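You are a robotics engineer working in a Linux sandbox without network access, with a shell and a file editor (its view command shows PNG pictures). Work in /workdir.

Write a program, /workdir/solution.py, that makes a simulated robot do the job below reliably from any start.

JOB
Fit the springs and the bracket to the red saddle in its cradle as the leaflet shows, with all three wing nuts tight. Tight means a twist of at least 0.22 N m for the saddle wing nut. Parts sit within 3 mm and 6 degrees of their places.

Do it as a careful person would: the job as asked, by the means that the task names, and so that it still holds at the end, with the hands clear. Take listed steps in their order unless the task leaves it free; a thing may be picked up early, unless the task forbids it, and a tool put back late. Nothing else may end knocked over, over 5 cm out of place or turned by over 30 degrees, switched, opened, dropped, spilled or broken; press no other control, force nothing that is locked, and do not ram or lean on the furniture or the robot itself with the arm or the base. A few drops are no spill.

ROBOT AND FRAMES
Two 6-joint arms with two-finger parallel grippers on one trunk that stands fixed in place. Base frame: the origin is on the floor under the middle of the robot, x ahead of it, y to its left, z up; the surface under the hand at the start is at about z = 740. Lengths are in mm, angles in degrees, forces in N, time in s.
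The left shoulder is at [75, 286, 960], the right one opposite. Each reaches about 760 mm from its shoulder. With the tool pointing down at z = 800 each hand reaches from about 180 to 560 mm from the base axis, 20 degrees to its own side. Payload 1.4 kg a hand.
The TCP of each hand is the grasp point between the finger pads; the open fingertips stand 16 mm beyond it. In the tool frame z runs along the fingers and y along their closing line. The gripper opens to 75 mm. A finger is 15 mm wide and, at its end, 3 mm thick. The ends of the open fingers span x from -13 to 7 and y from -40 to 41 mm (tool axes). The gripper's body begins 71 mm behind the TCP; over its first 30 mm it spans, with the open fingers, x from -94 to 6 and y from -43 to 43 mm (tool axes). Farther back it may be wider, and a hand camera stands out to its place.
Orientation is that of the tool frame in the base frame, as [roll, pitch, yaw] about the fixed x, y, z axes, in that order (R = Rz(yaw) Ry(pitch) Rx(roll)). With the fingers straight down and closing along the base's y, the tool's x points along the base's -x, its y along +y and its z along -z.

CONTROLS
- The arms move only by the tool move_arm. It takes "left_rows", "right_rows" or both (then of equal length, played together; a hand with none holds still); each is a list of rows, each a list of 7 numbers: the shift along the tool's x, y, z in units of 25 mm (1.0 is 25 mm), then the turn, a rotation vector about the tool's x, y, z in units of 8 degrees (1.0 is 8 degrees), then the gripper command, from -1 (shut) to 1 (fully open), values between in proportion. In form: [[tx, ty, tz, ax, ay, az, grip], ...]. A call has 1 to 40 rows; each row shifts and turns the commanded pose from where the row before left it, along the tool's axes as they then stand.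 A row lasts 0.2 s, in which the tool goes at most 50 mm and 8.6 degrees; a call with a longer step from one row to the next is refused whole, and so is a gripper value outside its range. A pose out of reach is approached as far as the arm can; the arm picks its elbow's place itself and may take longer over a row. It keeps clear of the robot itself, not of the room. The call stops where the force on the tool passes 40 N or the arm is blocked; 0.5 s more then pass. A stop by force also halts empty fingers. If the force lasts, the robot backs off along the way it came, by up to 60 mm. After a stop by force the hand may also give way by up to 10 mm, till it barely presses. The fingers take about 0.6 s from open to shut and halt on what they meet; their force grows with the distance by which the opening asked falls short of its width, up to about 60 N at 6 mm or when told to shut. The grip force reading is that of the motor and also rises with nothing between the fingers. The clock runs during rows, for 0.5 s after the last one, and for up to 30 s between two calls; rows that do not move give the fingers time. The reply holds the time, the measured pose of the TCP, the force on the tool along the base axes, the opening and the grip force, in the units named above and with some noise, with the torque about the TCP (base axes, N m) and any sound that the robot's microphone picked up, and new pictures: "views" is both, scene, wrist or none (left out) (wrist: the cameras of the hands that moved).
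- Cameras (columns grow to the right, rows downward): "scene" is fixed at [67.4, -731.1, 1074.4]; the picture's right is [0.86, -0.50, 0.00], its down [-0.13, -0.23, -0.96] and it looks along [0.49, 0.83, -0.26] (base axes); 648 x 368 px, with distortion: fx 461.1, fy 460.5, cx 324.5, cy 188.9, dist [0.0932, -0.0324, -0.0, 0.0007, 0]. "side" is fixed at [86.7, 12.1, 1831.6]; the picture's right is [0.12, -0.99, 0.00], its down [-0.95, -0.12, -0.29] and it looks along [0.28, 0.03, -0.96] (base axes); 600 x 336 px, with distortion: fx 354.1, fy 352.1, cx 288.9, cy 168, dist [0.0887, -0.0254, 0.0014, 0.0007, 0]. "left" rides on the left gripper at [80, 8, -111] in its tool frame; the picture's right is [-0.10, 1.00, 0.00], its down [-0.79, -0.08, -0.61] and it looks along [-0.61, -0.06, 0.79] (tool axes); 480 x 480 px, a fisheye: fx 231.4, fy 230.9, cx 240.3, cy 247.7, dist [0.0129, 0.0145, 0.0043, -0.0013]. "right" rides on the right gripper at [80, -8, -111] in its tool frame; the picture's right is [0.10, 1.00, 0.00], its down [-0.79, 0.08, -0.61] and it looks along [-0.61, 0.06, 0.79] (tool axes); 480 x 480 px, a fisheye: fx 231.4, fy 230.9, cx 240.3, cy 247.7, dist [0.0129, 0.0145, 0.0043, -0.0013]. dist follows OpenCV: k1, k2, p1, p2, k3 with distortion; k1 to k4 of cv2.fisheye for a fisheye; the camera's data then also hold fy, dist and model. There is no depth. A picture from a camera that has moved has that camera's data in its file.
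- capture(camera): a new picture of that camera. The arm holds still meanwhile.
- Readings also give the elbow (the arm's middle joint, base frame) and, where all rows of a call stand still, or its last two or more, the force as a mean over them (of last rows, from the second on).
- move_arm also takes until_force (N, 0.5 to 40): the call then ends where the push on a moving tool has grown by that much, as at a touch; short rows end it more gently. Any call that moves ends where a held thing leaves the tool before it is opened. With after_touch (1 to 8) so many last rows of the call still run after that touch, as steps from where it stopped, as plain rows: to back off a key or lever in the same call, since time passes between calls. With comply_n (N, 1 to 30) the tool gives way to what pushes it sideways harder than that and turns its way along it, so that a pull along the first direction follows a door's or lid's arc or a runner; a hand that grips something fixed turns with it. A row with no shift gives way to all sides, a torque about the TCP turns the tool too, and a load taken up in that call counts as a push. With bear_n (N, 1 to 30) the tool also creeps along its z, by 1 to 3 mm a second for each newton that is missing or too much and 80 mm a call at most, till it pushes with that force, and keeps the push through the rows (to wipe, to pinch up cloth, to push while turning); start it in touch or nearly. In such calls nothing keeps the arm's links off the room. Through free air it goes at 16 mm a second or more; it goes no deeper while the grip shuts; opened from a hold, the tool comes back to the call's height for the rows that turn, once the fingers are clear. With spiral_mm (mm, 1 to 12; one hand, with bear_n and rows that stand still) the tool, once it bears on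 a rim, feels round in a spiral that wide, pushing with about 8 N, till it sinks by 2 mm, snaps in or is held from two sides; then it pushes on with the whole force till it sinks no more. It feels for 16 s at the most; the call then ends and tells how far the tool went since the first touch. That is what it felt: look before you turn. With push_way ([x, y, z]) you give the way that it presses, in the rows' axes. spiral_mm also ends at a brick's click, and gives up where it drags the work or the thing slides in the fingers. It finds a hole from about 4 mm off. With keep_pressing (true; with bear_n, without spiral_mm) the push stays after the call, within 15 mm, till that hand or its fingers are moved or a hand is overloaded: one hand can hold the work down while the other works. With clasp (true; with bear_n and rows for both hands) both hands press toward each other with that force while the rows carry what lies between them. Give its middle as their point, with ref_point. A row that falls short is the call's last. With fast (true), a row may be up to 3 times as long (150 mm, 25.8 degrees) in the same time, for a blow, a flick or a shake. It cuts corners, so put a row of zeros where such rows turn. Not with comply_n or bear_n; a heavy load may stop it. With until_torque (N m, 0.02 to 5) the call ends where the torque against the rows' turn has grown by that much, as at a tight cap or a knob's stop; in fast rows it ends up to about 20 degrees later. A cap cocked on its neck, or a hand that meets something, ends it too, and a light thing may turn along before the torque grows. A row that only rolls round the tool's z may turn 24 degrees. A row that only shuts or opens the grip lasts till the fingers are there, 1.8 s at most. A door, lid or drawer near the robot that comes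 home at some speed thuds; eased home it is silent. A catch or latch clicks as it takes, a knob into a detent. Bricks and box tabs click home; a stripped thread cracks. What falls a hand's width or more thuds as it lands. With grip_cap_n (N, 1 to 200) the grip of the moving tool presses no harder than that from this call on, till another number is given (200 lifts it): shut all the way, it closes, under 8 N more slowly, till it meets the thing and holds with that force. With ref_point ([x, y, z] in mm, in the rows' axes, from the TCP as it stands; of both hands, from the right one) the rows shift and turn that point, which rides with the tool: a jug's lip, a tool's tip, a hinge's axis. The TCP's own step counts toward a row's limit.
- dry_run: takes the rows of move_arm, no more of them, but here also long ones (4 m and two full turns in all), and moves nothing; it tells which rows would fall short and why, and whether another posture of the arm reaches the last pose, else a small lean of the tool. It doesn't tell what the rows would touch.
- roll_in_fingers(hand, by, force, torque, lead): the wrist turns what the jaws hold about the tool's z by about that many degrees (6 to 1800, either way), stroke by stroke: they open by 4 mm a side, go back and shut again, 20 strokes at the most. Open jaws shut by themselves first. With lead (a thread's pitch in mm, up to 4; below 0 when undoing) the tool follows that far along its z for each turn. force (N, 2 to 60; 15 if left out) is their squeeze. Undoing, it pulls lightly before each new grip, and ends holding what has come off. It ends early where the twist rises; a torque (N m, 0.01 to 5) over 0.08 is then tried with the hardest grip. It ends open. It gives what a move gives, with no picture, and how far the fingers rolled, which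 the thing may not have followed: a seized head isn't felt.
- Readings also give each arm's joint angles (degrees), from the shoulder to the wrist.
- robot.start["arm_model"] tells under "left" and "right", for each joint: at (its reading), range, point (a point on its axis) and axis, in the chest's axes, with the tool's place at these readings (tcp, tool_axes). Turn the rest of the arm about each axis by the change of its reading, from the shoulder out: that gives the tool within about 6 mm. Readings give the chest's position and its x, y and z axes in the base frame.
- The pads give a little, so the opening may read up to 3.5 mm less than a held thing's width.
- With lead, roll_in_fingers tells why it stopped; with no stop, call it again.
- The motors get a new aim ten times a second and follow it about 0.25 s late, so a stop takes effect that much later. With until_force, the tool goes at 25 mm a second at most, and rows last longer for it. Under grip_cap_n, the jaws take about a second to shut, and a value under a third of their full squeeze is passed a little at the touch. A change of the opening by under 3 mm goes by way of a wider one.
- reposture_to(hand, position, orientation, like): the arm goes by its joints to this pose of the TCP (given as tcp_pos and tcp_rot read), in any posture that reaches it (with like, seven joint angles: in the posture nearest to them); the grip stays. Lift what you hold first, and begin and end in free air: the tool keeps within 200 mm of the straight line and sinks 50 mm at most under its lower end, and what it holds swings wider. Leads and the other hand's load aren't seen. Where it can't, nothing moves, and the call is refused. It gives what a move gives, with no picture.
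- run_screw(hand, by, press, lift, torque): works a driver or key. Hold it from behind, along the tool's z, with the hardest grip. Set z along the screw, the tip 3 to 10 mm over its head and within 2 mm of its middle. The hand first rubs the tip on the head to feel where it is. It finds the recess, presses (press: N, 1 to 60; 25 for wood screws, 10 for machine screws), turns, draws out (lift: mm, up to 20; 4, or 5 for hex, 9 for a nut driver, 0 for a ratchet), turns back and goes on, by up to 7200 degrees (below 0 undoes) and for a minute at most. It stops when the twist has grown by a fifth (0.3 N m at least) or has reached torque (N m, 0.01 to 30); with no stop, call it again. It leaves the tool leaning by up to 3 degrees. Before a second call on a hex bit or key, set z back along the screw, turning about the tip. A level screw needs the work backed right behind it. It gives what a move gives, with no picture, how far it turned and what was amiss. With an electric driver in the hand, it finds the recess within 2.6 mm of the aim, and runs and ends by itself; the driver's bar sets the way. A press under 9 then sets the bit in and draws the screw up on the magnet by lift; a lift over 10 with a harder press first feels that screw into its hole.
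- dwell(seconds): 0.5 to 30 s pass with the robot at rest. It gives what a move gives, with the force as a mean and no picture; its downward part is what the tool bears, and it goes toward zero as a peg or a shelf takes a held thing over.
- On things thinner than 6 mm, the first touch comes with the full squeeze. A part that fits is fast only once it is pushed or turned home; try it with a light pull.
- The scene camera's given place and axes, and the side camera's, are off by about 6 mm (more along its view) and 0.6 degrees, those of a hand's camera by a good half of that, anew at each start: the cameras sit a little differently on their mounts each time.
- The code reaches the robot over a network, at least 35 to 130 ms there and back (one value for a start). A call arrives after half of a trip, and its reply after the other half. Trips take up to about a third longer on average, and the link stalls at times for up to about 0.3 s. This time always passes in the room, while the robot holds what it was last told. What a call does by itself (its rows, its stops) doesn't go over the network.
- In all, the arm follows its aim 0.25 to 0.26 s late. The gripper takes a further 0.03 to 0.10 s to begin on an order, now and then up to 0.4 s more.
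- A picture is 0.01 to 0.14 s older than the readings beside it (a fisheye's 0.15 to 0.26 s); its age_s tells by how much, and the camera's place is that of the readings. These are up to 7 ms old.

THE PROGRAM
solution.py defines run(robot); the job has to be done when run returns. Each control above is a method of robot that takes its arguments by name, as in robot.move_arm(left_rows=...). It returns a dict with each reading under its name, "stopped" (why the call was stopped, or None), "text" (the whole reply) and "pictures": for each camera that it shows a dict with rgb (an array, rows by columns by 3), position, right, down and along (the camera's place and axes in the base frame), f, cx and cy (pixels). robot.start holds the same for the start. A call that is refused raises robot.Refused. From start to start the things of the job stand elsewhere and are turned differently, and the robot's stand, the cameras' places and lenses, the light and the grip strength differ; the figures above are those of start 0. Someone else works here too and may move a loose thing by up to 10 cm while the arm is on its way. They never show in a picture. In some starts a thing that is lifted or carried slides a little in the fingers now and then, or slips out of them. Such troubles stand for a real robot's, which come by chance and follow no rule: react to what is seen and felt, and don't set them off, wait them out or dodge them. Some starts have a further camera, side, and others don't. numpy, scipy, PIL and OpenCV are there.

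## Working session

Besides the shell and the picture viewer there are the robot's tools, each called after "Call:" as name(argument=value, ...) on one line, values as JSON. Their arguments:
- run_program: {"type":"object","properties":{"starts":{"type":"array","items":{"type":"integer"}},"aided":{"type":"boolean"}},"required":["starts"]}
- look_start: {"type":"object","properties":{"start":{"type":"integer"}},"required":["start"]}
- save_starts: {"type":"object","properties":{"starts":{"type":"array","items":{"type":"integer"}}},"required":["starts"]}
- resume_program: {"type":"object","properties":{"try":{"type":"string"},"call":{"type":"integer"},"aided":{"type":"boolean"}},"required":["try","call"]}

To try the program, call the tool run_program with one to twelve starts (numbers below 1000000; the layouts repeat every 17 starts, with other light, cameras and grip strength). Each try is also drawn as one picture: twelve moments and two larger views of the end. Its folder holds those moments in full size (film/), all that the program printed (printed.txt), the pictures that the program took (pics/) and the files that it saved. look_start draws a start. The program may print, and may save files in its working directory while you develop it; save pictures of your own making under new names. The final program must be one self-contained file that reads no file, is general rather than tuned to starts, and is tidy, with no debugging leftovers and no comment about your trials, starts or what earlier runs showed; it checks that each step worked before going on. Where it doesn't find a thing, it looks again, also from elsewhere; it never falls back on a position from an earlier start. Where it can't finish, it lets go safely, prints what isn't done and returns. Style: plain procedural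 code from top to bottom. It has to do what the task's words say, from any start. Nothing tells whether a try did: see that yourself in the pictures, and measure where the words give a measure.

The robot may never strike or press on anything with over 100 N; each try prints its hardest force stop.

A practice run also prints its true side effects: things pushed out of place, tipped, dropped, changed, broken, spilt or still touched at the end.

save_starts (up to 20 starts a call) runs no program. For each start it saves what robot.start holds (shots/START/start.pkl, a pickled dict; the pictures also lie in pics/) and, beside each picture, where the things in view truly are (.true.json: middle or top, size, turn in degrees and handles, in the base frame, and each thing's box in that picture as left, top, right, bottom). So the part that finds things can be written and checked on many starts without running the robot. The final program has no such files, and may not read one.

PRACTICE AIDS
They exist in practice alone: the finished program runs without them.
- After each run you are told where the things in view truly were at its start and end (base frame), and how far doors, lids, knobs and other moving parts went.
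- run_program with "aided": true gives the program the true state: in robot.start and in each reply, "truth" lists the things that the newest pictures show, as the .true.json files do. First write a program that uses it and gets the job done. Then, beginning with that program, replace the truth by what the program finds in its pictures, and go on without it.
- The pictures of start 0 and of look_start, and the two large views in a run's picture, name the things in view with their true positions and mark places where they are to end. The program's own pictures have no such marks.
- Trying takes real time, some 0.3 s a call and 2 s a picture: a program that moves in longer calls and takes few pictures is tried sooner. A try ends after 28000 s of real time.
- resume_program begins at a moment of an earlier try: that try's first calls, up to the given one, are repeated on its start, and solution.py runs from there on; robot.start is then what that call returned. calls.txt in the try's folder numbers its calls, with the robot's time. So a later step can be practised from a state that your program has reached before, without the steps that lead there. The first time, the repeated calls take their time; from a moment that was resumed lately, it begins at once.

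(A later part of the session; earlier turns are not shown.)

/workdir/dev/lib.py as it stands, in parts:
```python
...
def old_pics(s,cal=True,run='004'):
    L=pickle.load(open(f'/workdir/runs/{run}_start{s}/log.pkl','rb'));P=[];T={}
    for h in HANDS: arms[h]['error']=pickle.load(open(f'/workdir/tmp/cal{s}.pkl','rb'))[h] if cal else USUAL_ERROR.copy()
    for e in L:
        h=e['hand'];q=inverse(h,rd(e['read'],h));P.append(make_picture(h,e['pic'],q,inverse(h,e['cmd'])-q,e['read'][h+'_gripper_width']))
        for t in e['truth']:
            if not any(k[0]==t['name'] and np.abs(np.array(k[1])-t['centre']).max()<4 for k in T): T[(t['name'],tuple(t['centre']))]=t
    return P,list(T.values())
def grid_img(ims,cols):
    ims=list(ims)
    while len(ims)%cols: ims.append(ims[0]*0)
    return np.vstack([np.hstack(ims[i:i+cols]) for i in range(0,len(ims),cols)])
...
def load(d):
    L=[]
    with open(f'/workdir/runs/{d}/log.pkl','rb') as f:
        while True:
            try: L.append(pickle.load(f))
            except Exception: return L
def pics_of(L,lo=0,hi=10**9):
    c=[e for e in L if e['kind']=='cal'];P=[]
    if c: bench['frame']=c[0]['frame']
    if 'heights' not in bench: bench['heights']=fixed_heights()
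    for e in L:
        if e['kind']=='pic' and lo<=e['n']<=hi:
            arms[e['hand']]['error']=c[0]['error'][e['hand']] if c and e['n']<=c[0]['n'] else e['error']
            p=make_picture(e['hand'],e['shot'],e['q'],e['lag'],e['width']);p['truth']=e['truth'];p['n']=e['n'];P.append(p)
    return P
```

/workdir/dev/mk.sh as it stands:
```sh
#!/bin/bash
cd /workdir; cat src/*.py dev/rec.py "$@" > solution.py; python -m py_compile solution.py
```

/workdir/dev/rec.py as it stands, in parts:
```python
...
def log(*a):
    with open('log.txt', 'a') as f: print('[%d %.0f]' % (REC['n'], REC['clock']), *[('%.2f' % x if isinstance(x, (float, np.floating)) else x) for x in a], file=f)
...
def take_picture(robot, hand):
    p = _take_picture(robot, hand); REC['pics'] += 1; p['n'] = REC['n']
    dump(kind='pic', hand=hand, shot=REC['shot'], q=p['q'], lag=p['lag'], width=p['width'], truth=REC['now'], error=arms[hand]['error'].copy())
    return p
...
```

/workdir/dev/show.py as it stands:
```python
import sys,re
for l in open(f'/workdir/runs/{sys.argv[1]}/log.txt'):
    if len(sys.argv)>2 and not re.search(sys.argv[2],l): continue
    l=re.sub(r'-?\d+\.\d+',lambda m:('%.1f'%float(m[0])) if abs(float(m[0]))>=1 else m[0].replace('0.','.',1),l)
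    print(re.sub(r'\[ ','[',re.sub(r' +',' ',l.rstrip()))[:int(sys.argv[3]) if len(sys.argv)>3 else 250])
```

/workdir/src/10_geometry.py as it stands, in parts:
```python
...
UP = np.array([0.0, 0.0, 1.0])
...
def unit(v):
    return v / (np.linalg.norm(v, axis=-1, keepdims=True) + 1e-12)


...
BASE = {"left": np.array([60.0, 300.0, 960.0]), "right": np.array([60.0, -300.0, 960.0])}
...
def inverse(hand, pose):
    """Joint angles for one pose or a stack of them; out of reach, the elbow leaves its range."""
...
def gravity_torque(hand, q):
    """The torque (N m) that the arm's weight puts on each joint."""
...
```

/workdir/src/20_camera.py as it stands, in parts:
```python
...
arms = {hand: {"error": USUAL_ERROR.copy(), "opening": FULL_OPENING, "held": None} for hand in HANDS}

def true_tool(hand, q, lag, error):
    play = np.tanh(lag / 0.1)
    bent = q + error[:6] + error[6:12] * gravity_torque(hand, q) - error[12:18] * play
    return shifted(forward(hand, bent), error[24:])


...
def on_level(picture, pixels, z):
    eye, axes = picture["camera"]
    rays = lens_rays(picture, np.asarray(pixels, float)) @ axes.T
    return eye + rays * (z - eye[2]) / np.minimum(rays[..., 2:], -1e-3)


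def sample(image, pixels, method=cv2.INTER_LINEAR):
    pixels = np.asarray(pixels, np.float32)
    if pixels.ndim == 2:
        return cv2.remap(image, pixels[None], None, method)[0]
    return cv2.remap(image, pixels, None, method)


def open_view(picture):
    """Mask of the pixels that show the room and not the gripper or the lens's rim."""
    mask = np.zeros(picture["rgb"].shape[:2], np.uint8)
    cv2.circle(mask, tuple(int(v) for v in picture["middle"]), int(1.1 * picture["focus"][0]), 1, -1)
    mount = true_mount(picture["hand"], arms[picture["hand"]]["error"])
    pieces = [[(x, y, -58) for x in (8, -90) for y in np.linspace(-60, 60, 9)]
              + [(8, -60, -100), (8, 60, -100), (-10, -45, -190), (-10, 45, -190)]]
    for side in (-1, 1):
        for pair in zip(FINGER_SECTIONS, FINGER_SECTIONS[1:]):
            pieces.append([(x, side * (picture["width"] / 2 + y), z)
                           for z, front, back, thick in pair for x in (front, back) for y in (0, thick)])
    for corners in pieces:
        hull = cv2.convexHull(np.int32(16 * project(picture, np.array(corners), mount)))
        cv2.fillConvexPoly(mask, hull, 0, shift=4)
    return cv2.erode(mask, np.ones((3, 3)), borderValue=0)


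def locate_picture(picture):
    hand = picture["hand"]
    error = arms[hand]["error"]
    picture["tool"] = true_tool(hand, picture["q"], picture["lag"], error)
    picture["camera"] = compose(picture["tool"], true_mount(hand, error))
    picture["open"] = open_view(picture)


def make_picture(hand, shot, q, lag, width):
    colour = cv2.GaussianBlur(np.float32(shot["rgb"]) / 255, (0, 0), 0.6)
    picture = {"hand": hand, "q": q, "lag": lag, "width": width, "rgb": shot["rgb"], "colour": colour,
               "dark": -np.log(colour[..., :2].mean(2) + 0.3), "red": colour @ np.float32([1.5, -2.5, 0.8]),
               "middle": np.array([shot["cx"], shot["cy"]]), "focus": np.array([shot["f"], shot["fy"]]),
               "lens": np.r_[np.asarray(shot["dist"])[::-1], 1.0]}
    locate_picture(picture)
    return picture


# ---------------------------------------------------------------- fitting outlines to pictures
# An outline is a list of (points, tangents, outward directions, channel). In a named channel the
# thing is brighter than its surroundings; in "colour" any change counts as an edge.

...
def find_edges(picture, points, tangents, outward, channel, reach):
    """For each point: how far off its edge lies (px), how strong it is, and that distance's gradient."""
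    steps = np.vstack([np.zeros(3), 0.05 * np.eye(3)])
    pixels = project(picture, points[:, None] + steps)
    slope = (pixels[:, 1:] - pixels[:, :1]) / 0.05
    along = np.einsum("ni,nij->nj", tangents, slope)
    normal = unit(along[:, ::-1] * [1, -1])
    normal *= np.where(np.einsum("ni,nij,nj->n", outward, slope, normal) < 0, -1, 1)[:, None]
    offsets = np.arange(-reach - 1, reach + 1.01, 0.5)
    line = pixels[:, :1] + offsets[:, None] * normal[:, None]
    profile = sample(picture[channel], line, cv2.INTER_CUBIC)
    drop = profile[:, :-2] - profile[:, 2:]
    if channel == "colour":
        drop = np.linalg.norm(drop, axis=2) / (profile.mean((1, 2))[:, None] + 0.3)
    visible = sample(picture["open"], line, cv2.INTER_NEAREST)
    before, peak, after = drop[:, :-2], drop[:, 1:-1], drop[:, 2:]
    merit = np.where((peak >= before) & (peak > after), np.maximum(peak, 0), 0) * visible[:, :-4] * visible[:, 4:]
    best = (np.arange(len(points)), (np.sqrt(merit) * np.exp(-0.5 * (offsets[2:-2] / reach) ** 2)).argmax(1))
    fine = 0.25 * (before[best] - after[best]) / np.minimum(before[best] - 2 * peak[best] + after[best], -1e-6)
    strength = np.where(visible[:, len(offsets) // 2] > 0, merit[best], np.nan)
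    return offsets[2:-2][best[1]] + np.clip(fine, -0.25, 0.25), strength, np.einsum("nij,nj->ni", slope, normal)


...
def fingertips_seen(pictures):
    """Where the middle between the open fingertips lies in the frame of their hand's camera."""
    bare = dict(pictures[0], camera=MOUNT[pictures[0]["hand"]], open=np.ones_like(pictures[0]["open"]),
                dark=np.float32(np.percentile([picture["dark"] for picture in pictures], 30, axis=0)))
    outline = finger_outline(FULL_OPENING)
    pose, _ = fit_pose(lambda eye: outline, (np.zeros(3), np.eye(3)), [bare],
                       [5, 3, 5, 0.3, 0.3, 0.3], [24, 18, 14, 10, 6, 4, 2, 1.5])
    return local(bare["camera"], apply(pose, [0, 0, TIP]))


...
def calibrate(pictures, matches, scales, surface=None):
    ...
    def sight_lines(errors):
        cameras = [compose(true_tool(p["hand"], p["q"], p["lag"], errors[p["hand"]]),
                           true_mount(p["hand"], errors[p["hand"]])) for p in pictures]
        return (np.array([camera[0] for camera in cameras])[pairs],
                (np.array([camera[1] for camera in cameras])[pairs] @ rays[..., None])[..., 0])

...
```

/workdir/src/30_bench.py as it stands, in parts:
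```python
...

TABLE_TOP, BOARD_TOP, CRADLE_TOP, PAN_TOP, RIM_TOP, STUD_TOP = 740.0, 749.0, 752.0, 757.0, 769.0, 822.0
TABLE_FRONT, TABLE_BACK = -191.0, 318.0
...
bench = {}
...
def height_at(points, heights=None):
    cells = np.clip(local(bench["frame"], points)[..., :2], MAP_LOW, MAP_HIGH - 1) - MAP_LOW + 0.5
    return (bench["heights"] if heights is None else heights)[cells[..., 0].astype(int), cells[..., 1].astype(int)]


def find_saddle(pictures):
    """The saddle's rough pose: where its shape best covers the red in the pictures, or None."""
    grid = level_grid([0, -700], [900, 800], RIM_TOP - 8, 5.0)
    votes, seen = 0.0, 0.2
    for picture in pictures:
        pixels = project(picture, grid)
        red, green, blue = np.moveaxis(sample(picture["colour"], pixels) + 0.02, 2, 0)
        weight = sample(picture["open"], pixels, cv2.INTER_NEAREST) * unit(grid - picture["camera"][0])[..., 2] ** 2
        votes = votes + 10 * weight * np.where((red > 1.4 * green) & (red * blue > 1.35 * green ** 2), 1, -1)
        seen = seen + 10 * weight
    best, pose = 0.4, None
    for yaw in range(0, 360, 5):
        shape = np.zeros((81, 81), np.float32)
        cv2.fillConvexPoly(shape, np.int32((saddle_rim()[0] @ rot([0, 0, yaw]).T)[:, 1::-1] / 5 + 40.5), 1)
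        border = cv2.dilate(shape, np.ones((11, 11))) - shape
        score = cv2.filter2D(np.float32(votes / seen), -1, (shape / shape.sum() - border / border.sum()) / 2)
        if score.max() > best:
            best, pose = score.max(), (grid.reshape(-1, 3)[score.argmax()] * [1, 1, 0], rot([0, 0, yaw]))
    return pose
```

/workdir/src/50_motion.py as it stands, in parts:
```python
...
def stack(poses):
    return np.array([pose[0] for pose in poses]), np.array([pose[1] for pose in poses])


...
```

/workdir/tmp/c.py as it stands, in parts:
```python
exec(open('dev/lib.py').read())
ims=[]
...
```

Call:
run_program(starts=[38,43])

```text
start 38: the program ran to its end; ended at 134 s after 119 calls; force stops 0; side effects: none; picture: runs/008_start38/film.png
truly, at the start (base frame, mm): rubber pad middle [305.0, 22.0, 746.0], turned 51.0 degrees; saddle washer middle [457.0, -67.0, 750.0], turned -101.0 degrees; rubber pad middle [571.0, -84.0, 755.0], turned 164.0 degrees; saddle washer middle [384.0, -140.0, 750.0], turned -80.0 degrees; rubber pad middle [691.0, -125.0, 746.0], turned 132.0 degrees; saddle washer middle [451.0, -121.0, 750.0], turned -105.0 degrees; coil spring middle [733.0, -194.0, 760.0], turned 29.0 degrees; spring cup middle [509.0, -115.0, 754.0], turned -168.0 degrees; coil spring middle [522.0, -276.0, 760.0], turned 43.0 degrees; spring cup middle [321.0, 100.0, 745.0], turned -156.0 degrees; nose spacer middle [597.0, -162.0, 771.0], turned -144.0 degrees; saddle bracket middle [431.0, 471.0, 777.0], turned 177.0 degrees; saddle wing nut middle [539.0, -182.0, 760.0], turned -23.0 degrees; saddle wing nut middle [359.0, -296.0, 751.0], turned 3.0 degrees; saddle wing nut middle [357.0, -9.0, 753.0], turned -79.0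 degrees; pedal block middle [445.0, -335.0, 776.0], turned -80.0 degrees
truly, at the end (base frame, mm): rubber pad middle [305.0, 22.0, 746.0], turned 51.0 degrees; saddle washer middle [457.0, -67.0, 750.0], turned -101.0 degrees; rubber pad middle [571.0, -84.0, 755.0], turned 164.0 degrees; saddle washer middle [384.0, -140.0, 750.0], turned -80.0 degrees; rubber pad middle [691.0, -125.0, 746.0], turned 132.0 degrees; saddle washer middle [451.0, -121.0, 750.0], turned -105.0 degrees; coil spring middle [733.0, -194.0, 760.0], turned 29.0 degrees; spring cup middle [509.0, -115.0, 754.0], turned -168.0 degrees; coil spring middle [522.0, -276.0, 760.0], turned 43.0 degrees; spring cup middle [321.0, 100.0, 745.0], turned -156.0 degrees; nose spacer middle [597.0, -162.0, 771.0], turned -144.0 degrees; saddle bracket middle [431.0, 471.0, 777.0], turned 177.0 degrees; saddle wing nut middle [539.0, -182.0, 760.0], turned -23.0 degrees; saddle wing nut middle [359.0, -296.0, 751.0], turned 3.0 degrees; saddle wing nut middle [357.0, -9.0, 753.0], turned -79.0 degrees; red saddle middle [465.0, 189.0, 789.0], turned -90.0 degrees

start 43: the program ran to its end; ended at 135 s after 119 calls; force stops 0; side effects: none; picture: runs/008_start43/film.png
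truly, at the start (base frame, mm): rubber pad middle [583.0, -232.0, 755.0], turned -91.0 degrees; saddle washer middle [469.0, -148.0, 750.0], turned -77.0 degrees; rubber pad middle [585.0, -159.0, 755.0], turned 170.0 degrees; saddle washer middle [367.0, -113.0, 750.0], turned -109.0 degrees; rubber pad middle [475.0, -250.0, 755.0], turned -57.0 degrees; saddle washer middle [531.0, -198.0, 750.0], turned -109.0 degrees; coil spring middle [469.0, -193.0, 769.0], turned 84.0 degrees; spring cup middle [536.0, -65.0, 749.0], turned -148.0 degrees; coil spring middle [528.0, -148.0, 769.0], turned -168.0 degrees; spring cup middle [346.0, -335.0, 745.0], turned 59.0 degrees; nose spacer middle [303.0, -230.0, 762.0], turned -73.0 degrees; saddle bracket middle [471.0, 446.0, 777.0], turned 68.0 degrees; saddle wing nut middle [326.0, 104.0, 751.0], turned 4.0 degrees; saddle wing nut middle [718.0, -145.0, 751.0], turned 154.0 degrees; saddle wing nut middle [309.0, 45.0, 751.0], turned -131.0 degrees; pedal block middle [445.0, -385.0, 776.0], turned -80.0 degrees
truly, at the end (base frame, mm): rubber pad middle [583.0, -232.0, 755.0], turned -91.0 degrees; saddle washer middle [469.0, -148.0, 750.0], turned -77.0 degrees; rubber pad middle [585.0, -159.0, 755.0], turned 170.0 degrees; saddle washer middle [367.0, -113.0, 750.0], turned -109.0 degrees; rubber pad middle [475.0, -250.0, 755.0], turned -57.0 degrees; saddle washer middle [531.0, -198.0, 750.0], turned -109.0 degrees; coil spring middle [469.0, -193.0, 769.0], turned 84.0 degrees; spring cup middle [536.0, -65.0, 749.0], turned -148.0 degrees; coil spring middle [528.0, -148.0, 769.0], turned -168.0 degrees; spring cup middle [346.0, -335.0, 745.0], turned 59.0 degrees; nose spacer middle [303.0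, -230.0, 762.0], turned -73.0 degrees; saddle bracket middle [471.0, 446.0, 777.0], turned 68.0 degrees; saddle wing nut middle [326.0, 104.0, 751.0], turned 4.0 degrees; saddle wing nut middle [718.0, -145.0, 751.0], turned 154.0 degrees; saddle wing nut middle [309.0, 45.0, 751.0], turned -131.0 degrees; red saddle middle [465.0, 140.0, 789.0], turned -90.0 degrees
```

```bash
cd /workdir; head -15 tmp/mon.txt; for s in 38; do python dev/show.py 008_start$s; done;  python dev/show.py 008_start43 centre
```

```text
  PID %CPU   RSS COMMAND
28675 50.0  3992 ps
    1  0.8 14144 process_api
 3893  0.8     0 kdamond.0
Mem:            3984         360        2836          13        1011        3624
  PID %CPU   RSS COMMAND
    1  0.8 13700 process_api
 3893  0.8     0 kdamond.0
  440  0.5 20264 python3.13
Mem:            3984         341        2868          13         998        3642
  PID %CPU   RSS COMMAND
    1  0.8 13700 process_api
 3893  0.8     0 kdamond.0
  440  0.5 20264 python3.13
Mem:            3984         332        2898          13         978        3652
[0 0] stored 007_start35 33
[4 11] start centre [.06 -.02 -.07 -.04 .06 .17] half [.21 .6 .29 .14 .37 .37]
[5 12] j1 .00 [.17 .73 .2 .34 .4 .22]
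[7 12] j1 .12 [.36 .67 .27 .23 .41 .31]
[9 13] j1 .25 [.19 .7 .17 .29 .31 .24]
[11 14] j1 .38 [.36 .69 .21 .27 .4 .2 ]
[13 15] j1 .50 [.42 .71 .16 .31 .41 .26]
[15 16] j1 .62 [.44 .69 .16 .31 .3 .18]
[17 17] j1 .75 [.57 .72 .14 .3 .31 .22]
[19 17] j1 .88 [.57 .71 .13 .32 .31 .22]
[21 18] j1 1.0 [.81 .63 .22 .22 .31 .16]
[23 19] j1 .88 [.77 .65 .22 .19 .3 .12]
[25 20] j1 .75 [.72 .61 .22 .23 .31 .17]
[27 21] j1 .62 [.66 .6 .21 .25 .31 .21]
[29 22] j1 .50 [.58 .62 .21 .24 .31 .13]
[31 23] j1 .38 [.55 .61 .23 .23 .3 .1 ]
[33 23] j1 .25 [.51 .6 .24 .23 .31 .15]
[35 24] j1 .12 [.41 .63 .15 .29 .31 .16]
[37 25] j1 .00 [.34 .61 .19 .26 .3 .09]
[39 26] j1 -.12 [.21 .57 .27 .11 .31 .05]
[41 27] j1 -.25 [.02 .59 .2 .18 .42 .16]
[43 28] j1 -.38 [-.11 .51 .28 .17 .31 .14]
[45 28] j1 -.50 [-.34 .52 .29 .15 .31 .11]
[47 29] j1 -.38 [-.32 .51 .29 .17 .31 .12]
[49 30] j1 -.25 [-.22 .54 .24 .18 .31 .13]
[51 31] j1 -.12 [-.18 .54 .23 .19 .32 .17]
[53 32] j1 .00 [-.07 .51 .22 .14 .3 -.03]
[55 32] j1 .12 [-.01 .48 .28 .01 .32 .03]
[57 33] j1 .25 [.07 .48 .22 .06 .32 .01]
[60 38] after j1 centre [.06 -.13 .12 -.16 .15 .02] half [.26 .74 .03 .32 .45 .27]
[61 38] j45 .00 [.19 .9 -.15 .52 .3 .23]
[62 39] j45 .15 [.09 .83 -.09 .52 .29 .13]
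[63 40] j45 .30 [.17 .8 -.03 .5 .4 .22]
[64 41] j45 .45 [.1 .79 -.07 .55 .4 .24]
[65 42] j45 .60 [.1 .79 -.07 .55 .4 .24]
[66 42] j45 .75 [.14 .79 -.11 .9 .57 .19]
[67 43] j45 .90 [.06 .68 .07 .73 .48 .21]
[68 44] j45 1.1 [.07 .75 -.07 1.0 .66 .22]
[69 45] j45 1.2 [.03 .73 -.07 1.0 .56 .18]
[70 45] j45 1.1 [.03 .73 -.07 1.0 .56 .18]
[71 46] j45 .90 [.06 .79 -.17 1.2 .56 .21]
[72 47] j45 .75 [.08 .7 -.06 1.1 .57 .23]
[73 48] j45 .60 [.13 .74 -.06 1.0 .56 .18]
[74 48] j45 .45 [.06 .74 -.09 .84 .48 .2 ]
[75 49] j45 .30 [.08 .72 -.07 .62 .4 .22]
[76 50] j45 .15 [.04 .74 -.1 .63 .39 .19]
[77 51] j45 -.00 [.09 .67 .03 .38 .42 .24]
[78 51] j45 -.15 [.08 .56 .17 -.28 .17 .22]
[79 52] j45 -.30 [.09 .59 .15 -.28 .17 .22]
[80 53] j45 -.45 [.03 .57 .2 -.34 -.14 .16]
[81 54] j45 -.60 [.08 .64 -.2 -.11 -.23 .22]
[83 58] after j45 centre [-.03 .03 -.21 .14 .04 .04] half [.25 .83 .21 .51 .44 .46]
[84 59] down [-1.2 .83 -12.8] [-.12 -.42 .29 -.48 -.06 -.21]
[85 61] up [-1.6 1.1 -2.9] [-.04 -.98 -.31 -.02 .21 .29]
[86 62] down [-.9 .77 -11.4] [-.1 .53 .38 -.6 .05 .34]
[87 64] up [-1.4 -1.3 -1.4] [.09 -.79 -.26 .04 .25 .13]
[88 66] down [-.88 .07 -12.7] [.17 .52 .14 -.23 .08 -.15]
[89 67] up [-1.4 .82 -2.8] [.02 -.73 -.67 .4 .16 .04]
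[90 69] down [-1.0 .15 -11.3] [-.02 .55 .42 -.63 .1 0. ]
[91 70] up [-1.6 -1.1 -3.4 ] [.17 -1.0 -.34 .16 .21 .16]
[92 72] down [-.28 .24 -11.1] [.14 .43 .56 -.62 .14 .06]
[93 73] up [-1.1 -.14 -3.3] [.04 -.77 -.71 .59 .15 -.16]
[94 75] down [-1.1 -.46 -10.6] [.13 .76 .24 -.47 .06 -.12]
[95 76] up [-1.5 .43 -2.3] [.09 -.49 -.94 .63 .11 -.02]
[97 80] after updown centre [-.02 -.04 -.06 0. -.11 -0. ] half [.21 .7 .13 .35 .29 .27]
[102 101] after wiggle centre [-.01 .05 -.27 -.01 .16 .05] half [.24 .77 .13 .44 .36 .55]
[105 108] press [-3.6 3.4 .1 ] [-.29 1.9 .13 -1.4 -.14 -.39] [-1.8 2.8 4.9]
[106 109] up [-2.5 1.8 7.8] [-.14 -1. -.47 .09 .37 -.27]
[107 111] press [-2.4 2.1 -.36] [-.07 1.9 .05 -.91 .27 -.22] [-1. 1.6 4.4]
[108 113] up [-3.0 1.7 7.2] [-.08 -.82 -.95 .49 .29 -.24]
[109 114] press [-3.4 1.2 -.06] [.02 2.1 -.23 -.81 .28 -.22] [-1.1 .2 4.7]
[110 116] up [-2.6 1.2 8.3] [.04 -.64 -1.0 .58 .2 -.19]
[111 118] press [-3.4 .36 -.03] [.06 1.6 .56 -1.5 .17 -.11] [-.1 .6 4.7]
[112 119] up [-3.4 1.8 8.4] [.06 -.6 -1.1 .41 .08 -.11]
[113 121] press [-5.7 2.2 -.07] [-.08 2.1 -.45 -1.2 -.15 -.09] [-2.4 1. 3.4]
[114 123] up [-2.3 2.1 9.2] [-.1 -.78 -.55 .05 -.15 -.08]
[117 130] after press centre [-.07 .22 -.38 -.02 .06 .1 ] half [.21 .68 .38 .23 .35 .42]
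[119 134] again centre [.02 .21 -.32 .02 .03 -.06] half [.25 .88 -.06 .47 .45 .41]
[119 134] END real 120 s, pics 27
[4 11] start centre [-.01 .02 -.2 .03 -.11 0. ] half [.1 .77 .22 .23 .2 .36]
[60 38] after j1 centre [-.09 -.19 -.19 .19 -.1 .02] half [.24 .52 .32 .24 .31 .4 ]
[83 59] after j45 centre [-.05 -.21 -.13 .05 -.04 .01] half [.19 .69 -.17 .55 .26 .4 ]
[97 81] after updown centre [-.2 -.04 -.07 .05 -.28 -.14] half [.2 .6 .1 .44 .35 .31]
[102 102] after wiggle centre [-0. -.12 -.2 .22 -.1 .11] half [.18 .41 .4 .16 .23 .44]
[117 131] after press centre [-.29 .08 -.27 .08 -.18 -.13] half [.26 .68 .48 .22 .32 .27]
[119 135] again centre [-.12 .11 -.21 -.05 -.11 -.01] half [.25 .68 .29 .16 .3 .31]
```

```bash
cd /workdir; tail -12 tmp/mon.txt; cat > tmp/t.py <<'E'
import sys;sys.path.insert(0,'dev')
from lib import *
for s in (38,43):
    c=[e for e in load(f'007_start{s}') if e['kind']=='cal'][0]
    L=load(f'008_start{s}')
    for e in L:
        if e['kind']=='pic': e['error']=c['error']['left']
    P=pics_of(L);print(P[0]['focus'],P[0]['middle'])
    g0=cv2.cvtColor(P[0]['rgb'],cv2.COLOR_RGB2GRAY)
    pts=cv2.goodFeaturesToTrack(g0,300,0.02,5,mask=cv2.erode(P[0]['open'],np.ones((25,25))))
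    X=on_level(P[0],pts[:,0],755);near=np.linalg.norm(X-P[0]['camera'][0],axis=1)<330
    out=[]
    for p in P:
        n,st,_=cv2.calcOpticalFlowPyrLK(g0,cv2.cvtColor(p['rgb'],cv2.COLOR_RGB2GRAY),pts,None)
        e=c['error']['left'].copy();e[12:18]=0;arms['left']['error']=e;locate_picture(p)
        d=np.median((on_level(p,n[:,0],755)-on_level(P[0],pts[:,0],755))[near],axis=0)
        r=p['camera'][0]-BASE['left'];t=unit(np.cross(UP,r))
        out.append((p['q'][0]-P[0]['q'][0],p['lag'][0],-d@t,d@np.cross(t,UP)))
    print(np.array(out).T)
E
python tmp/t.py
```

```text
28719  1.2 15396 python3.13
Mem:            3984         499        2925          13         783        3484
  PID %CPU   RSS COMMAND
28718  4.0 115224 python3.13
28722  3.9 115172 python3.13
28719  1.2 15400 python3.13
Mem:            3984         481        2943          13         783        3503
  PID %CPU   RSS COMMAND
28718  3.5 115232 python3.13
28722  3.4 115172 python3.13
28719  1.1 15404 python3.13
Mem:            3984         483        2932          13         792        3500
[231.4 230.9] [240.3 247.7]
[[ 0.    0.19  0.02  0.19  0.25  0.27  0.4   0.4   0.64  0.6   0.55  0.49  0.41  0.38  0.34  0.24  0.17  0.04 -0.16 -0.28 -0.51 -0.49 -0.39 -0.35 -0.25 -0.18 -0.1 ]
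 [-0.17 -0.24  0.06  0.01  0.08  0.18  0.18  0.3   0.19  0.1   0.03 -0.04 -0.08 -0.18 -0.26 -0.29 -0.34 -0.33 -0.27 -0.27 -0.16 -0.05 -0.03  0.05  0.07  0.13  0.18]
 [ 0.   -1.34 -0.67 -1.31 -1.69 -2.29 -2.44 -2.49 -1.98 -1.85 -1.51 -1.12 -0.55 -0.39 -0.27 -0.24 -0.39  0.01  0.3  -0.1  -0.05 -0.19 -0.91 -1.47 -2.1  -2.47 -2.25]
 [ 0.    0.17  0.41  0.16  0.24  0.33  0.13  0.36  0.76  0.51  0.56  0.32  0.29  0.21 -0.06  0.06  0.02  0.29  0.35  0.19  0.13  0.12  0.23  0.2   0.35  0.3   0.5 ]]
[231.4 230.9] [240.3 247.7]
[[ 0.    0.03  0.12  0.29  0.22  0.29  0.44  0.52  0.72  0.68  0.65  0.53  0.47  0.43  0.37  0.37  0.3   0.22  0.02 -0.22 -0.45 -0.44 -0.27 -0.26 -0.18 -0.13 -0.05]
 [-0.11 -0.02  0.01 -0.03  0.16  0.22  0.2   0.25  0.16  0.08 -0.02 -0.01 -0.08 -0.17 -0.24 -0.36 -0.42 -0.46 -0.39 -0.26 -0.16 -0.05 -0.09  0.02  0.07  0.14  0.19]
 [ 0.   -0.14 -0.32 -1.68 -2.28 -2.11 -2.59 -2.51 -2.44 -1.9  -1.66 -0.76 -0.44 -0.14 -0.01  0.44  0.27  0.49  0.33 -0.05  0.18  0.06 -0.46 -1.13 -1.67 -1.85 -1.84]
 [ 0.   -0.02  0.09 -0.13 -0.5  -0.44 -0.16 -0.07 -0.39 -0.12 -0.1   0.14  0.02 -0.07  0.03  0.84 -0.24 -0.11 -0.23 -0.22 -0.14 -0.12 -0.25 -0.2  -0.23 -0.36 -0.51]]
```

```bash
cd /workdir
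python - <<'E'
import re
s=open('src/20_camera.py').read()
s=s.replace('''    colour = cv2.GaussianBlur(np.float32(shot["rgb"]) / 255, (0, 0), 0.6)
    picture = {"hand": hand, "q": q, "lag": lag, "width": width, "rgb": shot["rgb"], "colour": colour,
               "dark": -np.log(colour[..., :2].mean(2) + 0.3), "red": colour @ np.float32([1.5, -2.5, 0.8]),
''','''    picture = {"hand": hand, "q": q, "slack": slack, "width": width, "rgb": shot["rgb"],
               "smooth": cv2.GaussianBlur(np.uint16(shot["rgb"]) * 128, (0, 0), 0.6),
''').replace('def make_picture(hand, shot, q, lag, width)','def make_picture(hand, shot, q, slack, width)')
s=s.replace('''def true_tool(hand, q, lag, error):
    play = np.tanh(lag / 0.1)
    bent = q + error[:6] + error[6:12] * gravity_torque(hand, q) - error[12:18] * play
''','''def true_tool(hand, q, slack, error):
    """slack tells, from -1 to 1, where in its backlash each motor stands."""
    bent = q + error[:6] + error[6:12] * gravity_torque(hand, q) - error[12:18] * slack
''').replace('picture["lag"]','picture["slack"]').replace('p["lag"]','p["slack"]')
s=s.replace('''    profile = sample(picture[channel], line, cv2.INTER_CUBIC)
    drop = profile[:, :-2] - profile[:, 2:]
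''','''    profile = colours(picture, line, cv2.INTER_CUBIC)
    if channel != "colour":
        profile = profile @ [1.5, -2.5, 0.8] if channel == "red" else -np.log(profile[..., :2].mean(2) + 0.3)
    drop = profile[:, :-2] - profile[:, 2:]
''')
s=s.replace('''def open_view(picture):''','''def colours(picture, pixels, method=cv2.INTER_LINEAR):
    return sample(picture["smooth"], pixels, method) / np.float32(255 * 128)


def open_view(picture):''')
s=s.replace('''dark=np.float32(np.percentile([picture["dark"] for picture in pictures], 30, axis=0)))''','''smooth=np.sort([picture["smooth"] for picture in pictures], axis=0)[int(0.7 * len(pictures))])''')
s=s.replace('''In a named channel the
# thing is brighter than its surroundings; in "colour" any change counts as an edge.''','''The channel tells that
# the thing is "dark" or "red" against its surroundings; with "colour" any change counts as an edge.''')
open('src/20_camera.py','w').write(s)
s=open('src/30_bench.py').read()
s=s.replace('sample(picture["colour"], pixels) + 0.02','colours(picture, pixels) + 0.02').replace('752.0, 757.0, 769.0','752.0, 758.0, 769.0')
open('src/30_bench.py','w').write(s)
s=open('dev/lib.py').read()
s=s.replace("e['q'],e['lag'],e['width'])","e['q'],e['slack'] if 'slack' in e else np.tanh(e['lag']/.1),e['width'])").replace("q,inverse(h,e['cmd'])-q,","q,np.tanh((inverse(h,e['cmd'])-q)/.1),").replace("if c: bench['frame']=c[0]['frame']","if c: bench['frame']=c[0]['frame'];bench['saddle']=c[0].get('saddle',c[0]['frame'])")
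open('dev/lib.py','w').write(s)
s=open('dev/rec.py').read()
s=s.replace("lag=p['lag']","slack=p['slack']")
open('dev/rec.py','w').write(s)
E
cat > src/45_finding.py <<'E'
# ---------------------------------------------------------------- finding parts in pictures

def mark_oddness(picture):
    """Add a map that is positive where the picture shows something other than the wood or the saddle
    that lies that way, negative where it shows these, and zero where the background is unknown."""
    size = picture["open"].shape
    pixels = np.stack(np.meshgrid(np.arange(1.5, size[1], 4), np.arange(1.5, size[0], 4)), axis=-1)
    ground = height_at(on_level(picture, pixels, TABLE_TOP + 5))
    for z in (790, 830, 870):
        ground[height_at(on_level(picture, pixels, z)) > z] = 0
    ground = cv2.resize(ground, size[::-1], interpolation=cv2.INTER_NEAREST)
    known = cv2.erode(picture["open"] * (ground > 0) * (ground < 780), np.ones((5, 5))) > 0
    light = cv2.dilate(ground, np.ones((15, 15))) > TABLE_TOP
    shades = np.log(picture["smooth"] / np.float32(255 * 128) + 0.04)
    warmth, green = shades @ np.float32([1, 0, -1]), shades @ np.float32([-0.7, 1, -0.3])
    odd = np.zeros(size, np.float32)
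    for region in (known & light, known & ~light):
        wood = region & (ground < PAN_TOP) & (green > -0.15)
        if wood.sum() > 500:
            paler = np.maximum(1 - warmth / np.median(warmth[wood]), 0)
            odd[region] = (paler / 0.25 + (green - np.median(green[wood])) / 0.04 - 1.5)[region]
    picture["odd"] = np.int16(100 * np.clip(odd, -1, 1))
    return picture
E
rm -f tmp/a.png; cat > tmp/t.py <<'E'
import sys;sys.path.insert(0,'dev')
from lib import *
ims=[]
for s,k in ((35,12),(42,11),(45,12),(37,14),(40,18),(49,24),(50,16),(36,9)):
    L=load(f'007_start{s}');P=pics_of(L,0,59);p=P[k];t=time.time();mark_oddness(p);print(time.time()-t)
    ims+=[p['rgb'][:340,:,::-1],cv2.cvtColor(np.uint8(p['odd'][:340]+128),cv2.COLOR_GRAY2BGR)]
cv2.imwrite('tmp/a.png',grid_img(ims,4))
E
python tmp/t.py
```

```text
0.01963043212890625
0.017487764358520508
0.018164396286010742
0.020048141479492188
0.020015716552734375
0.021147966384887695
0.021399259567260742
0.02081155776977539
```

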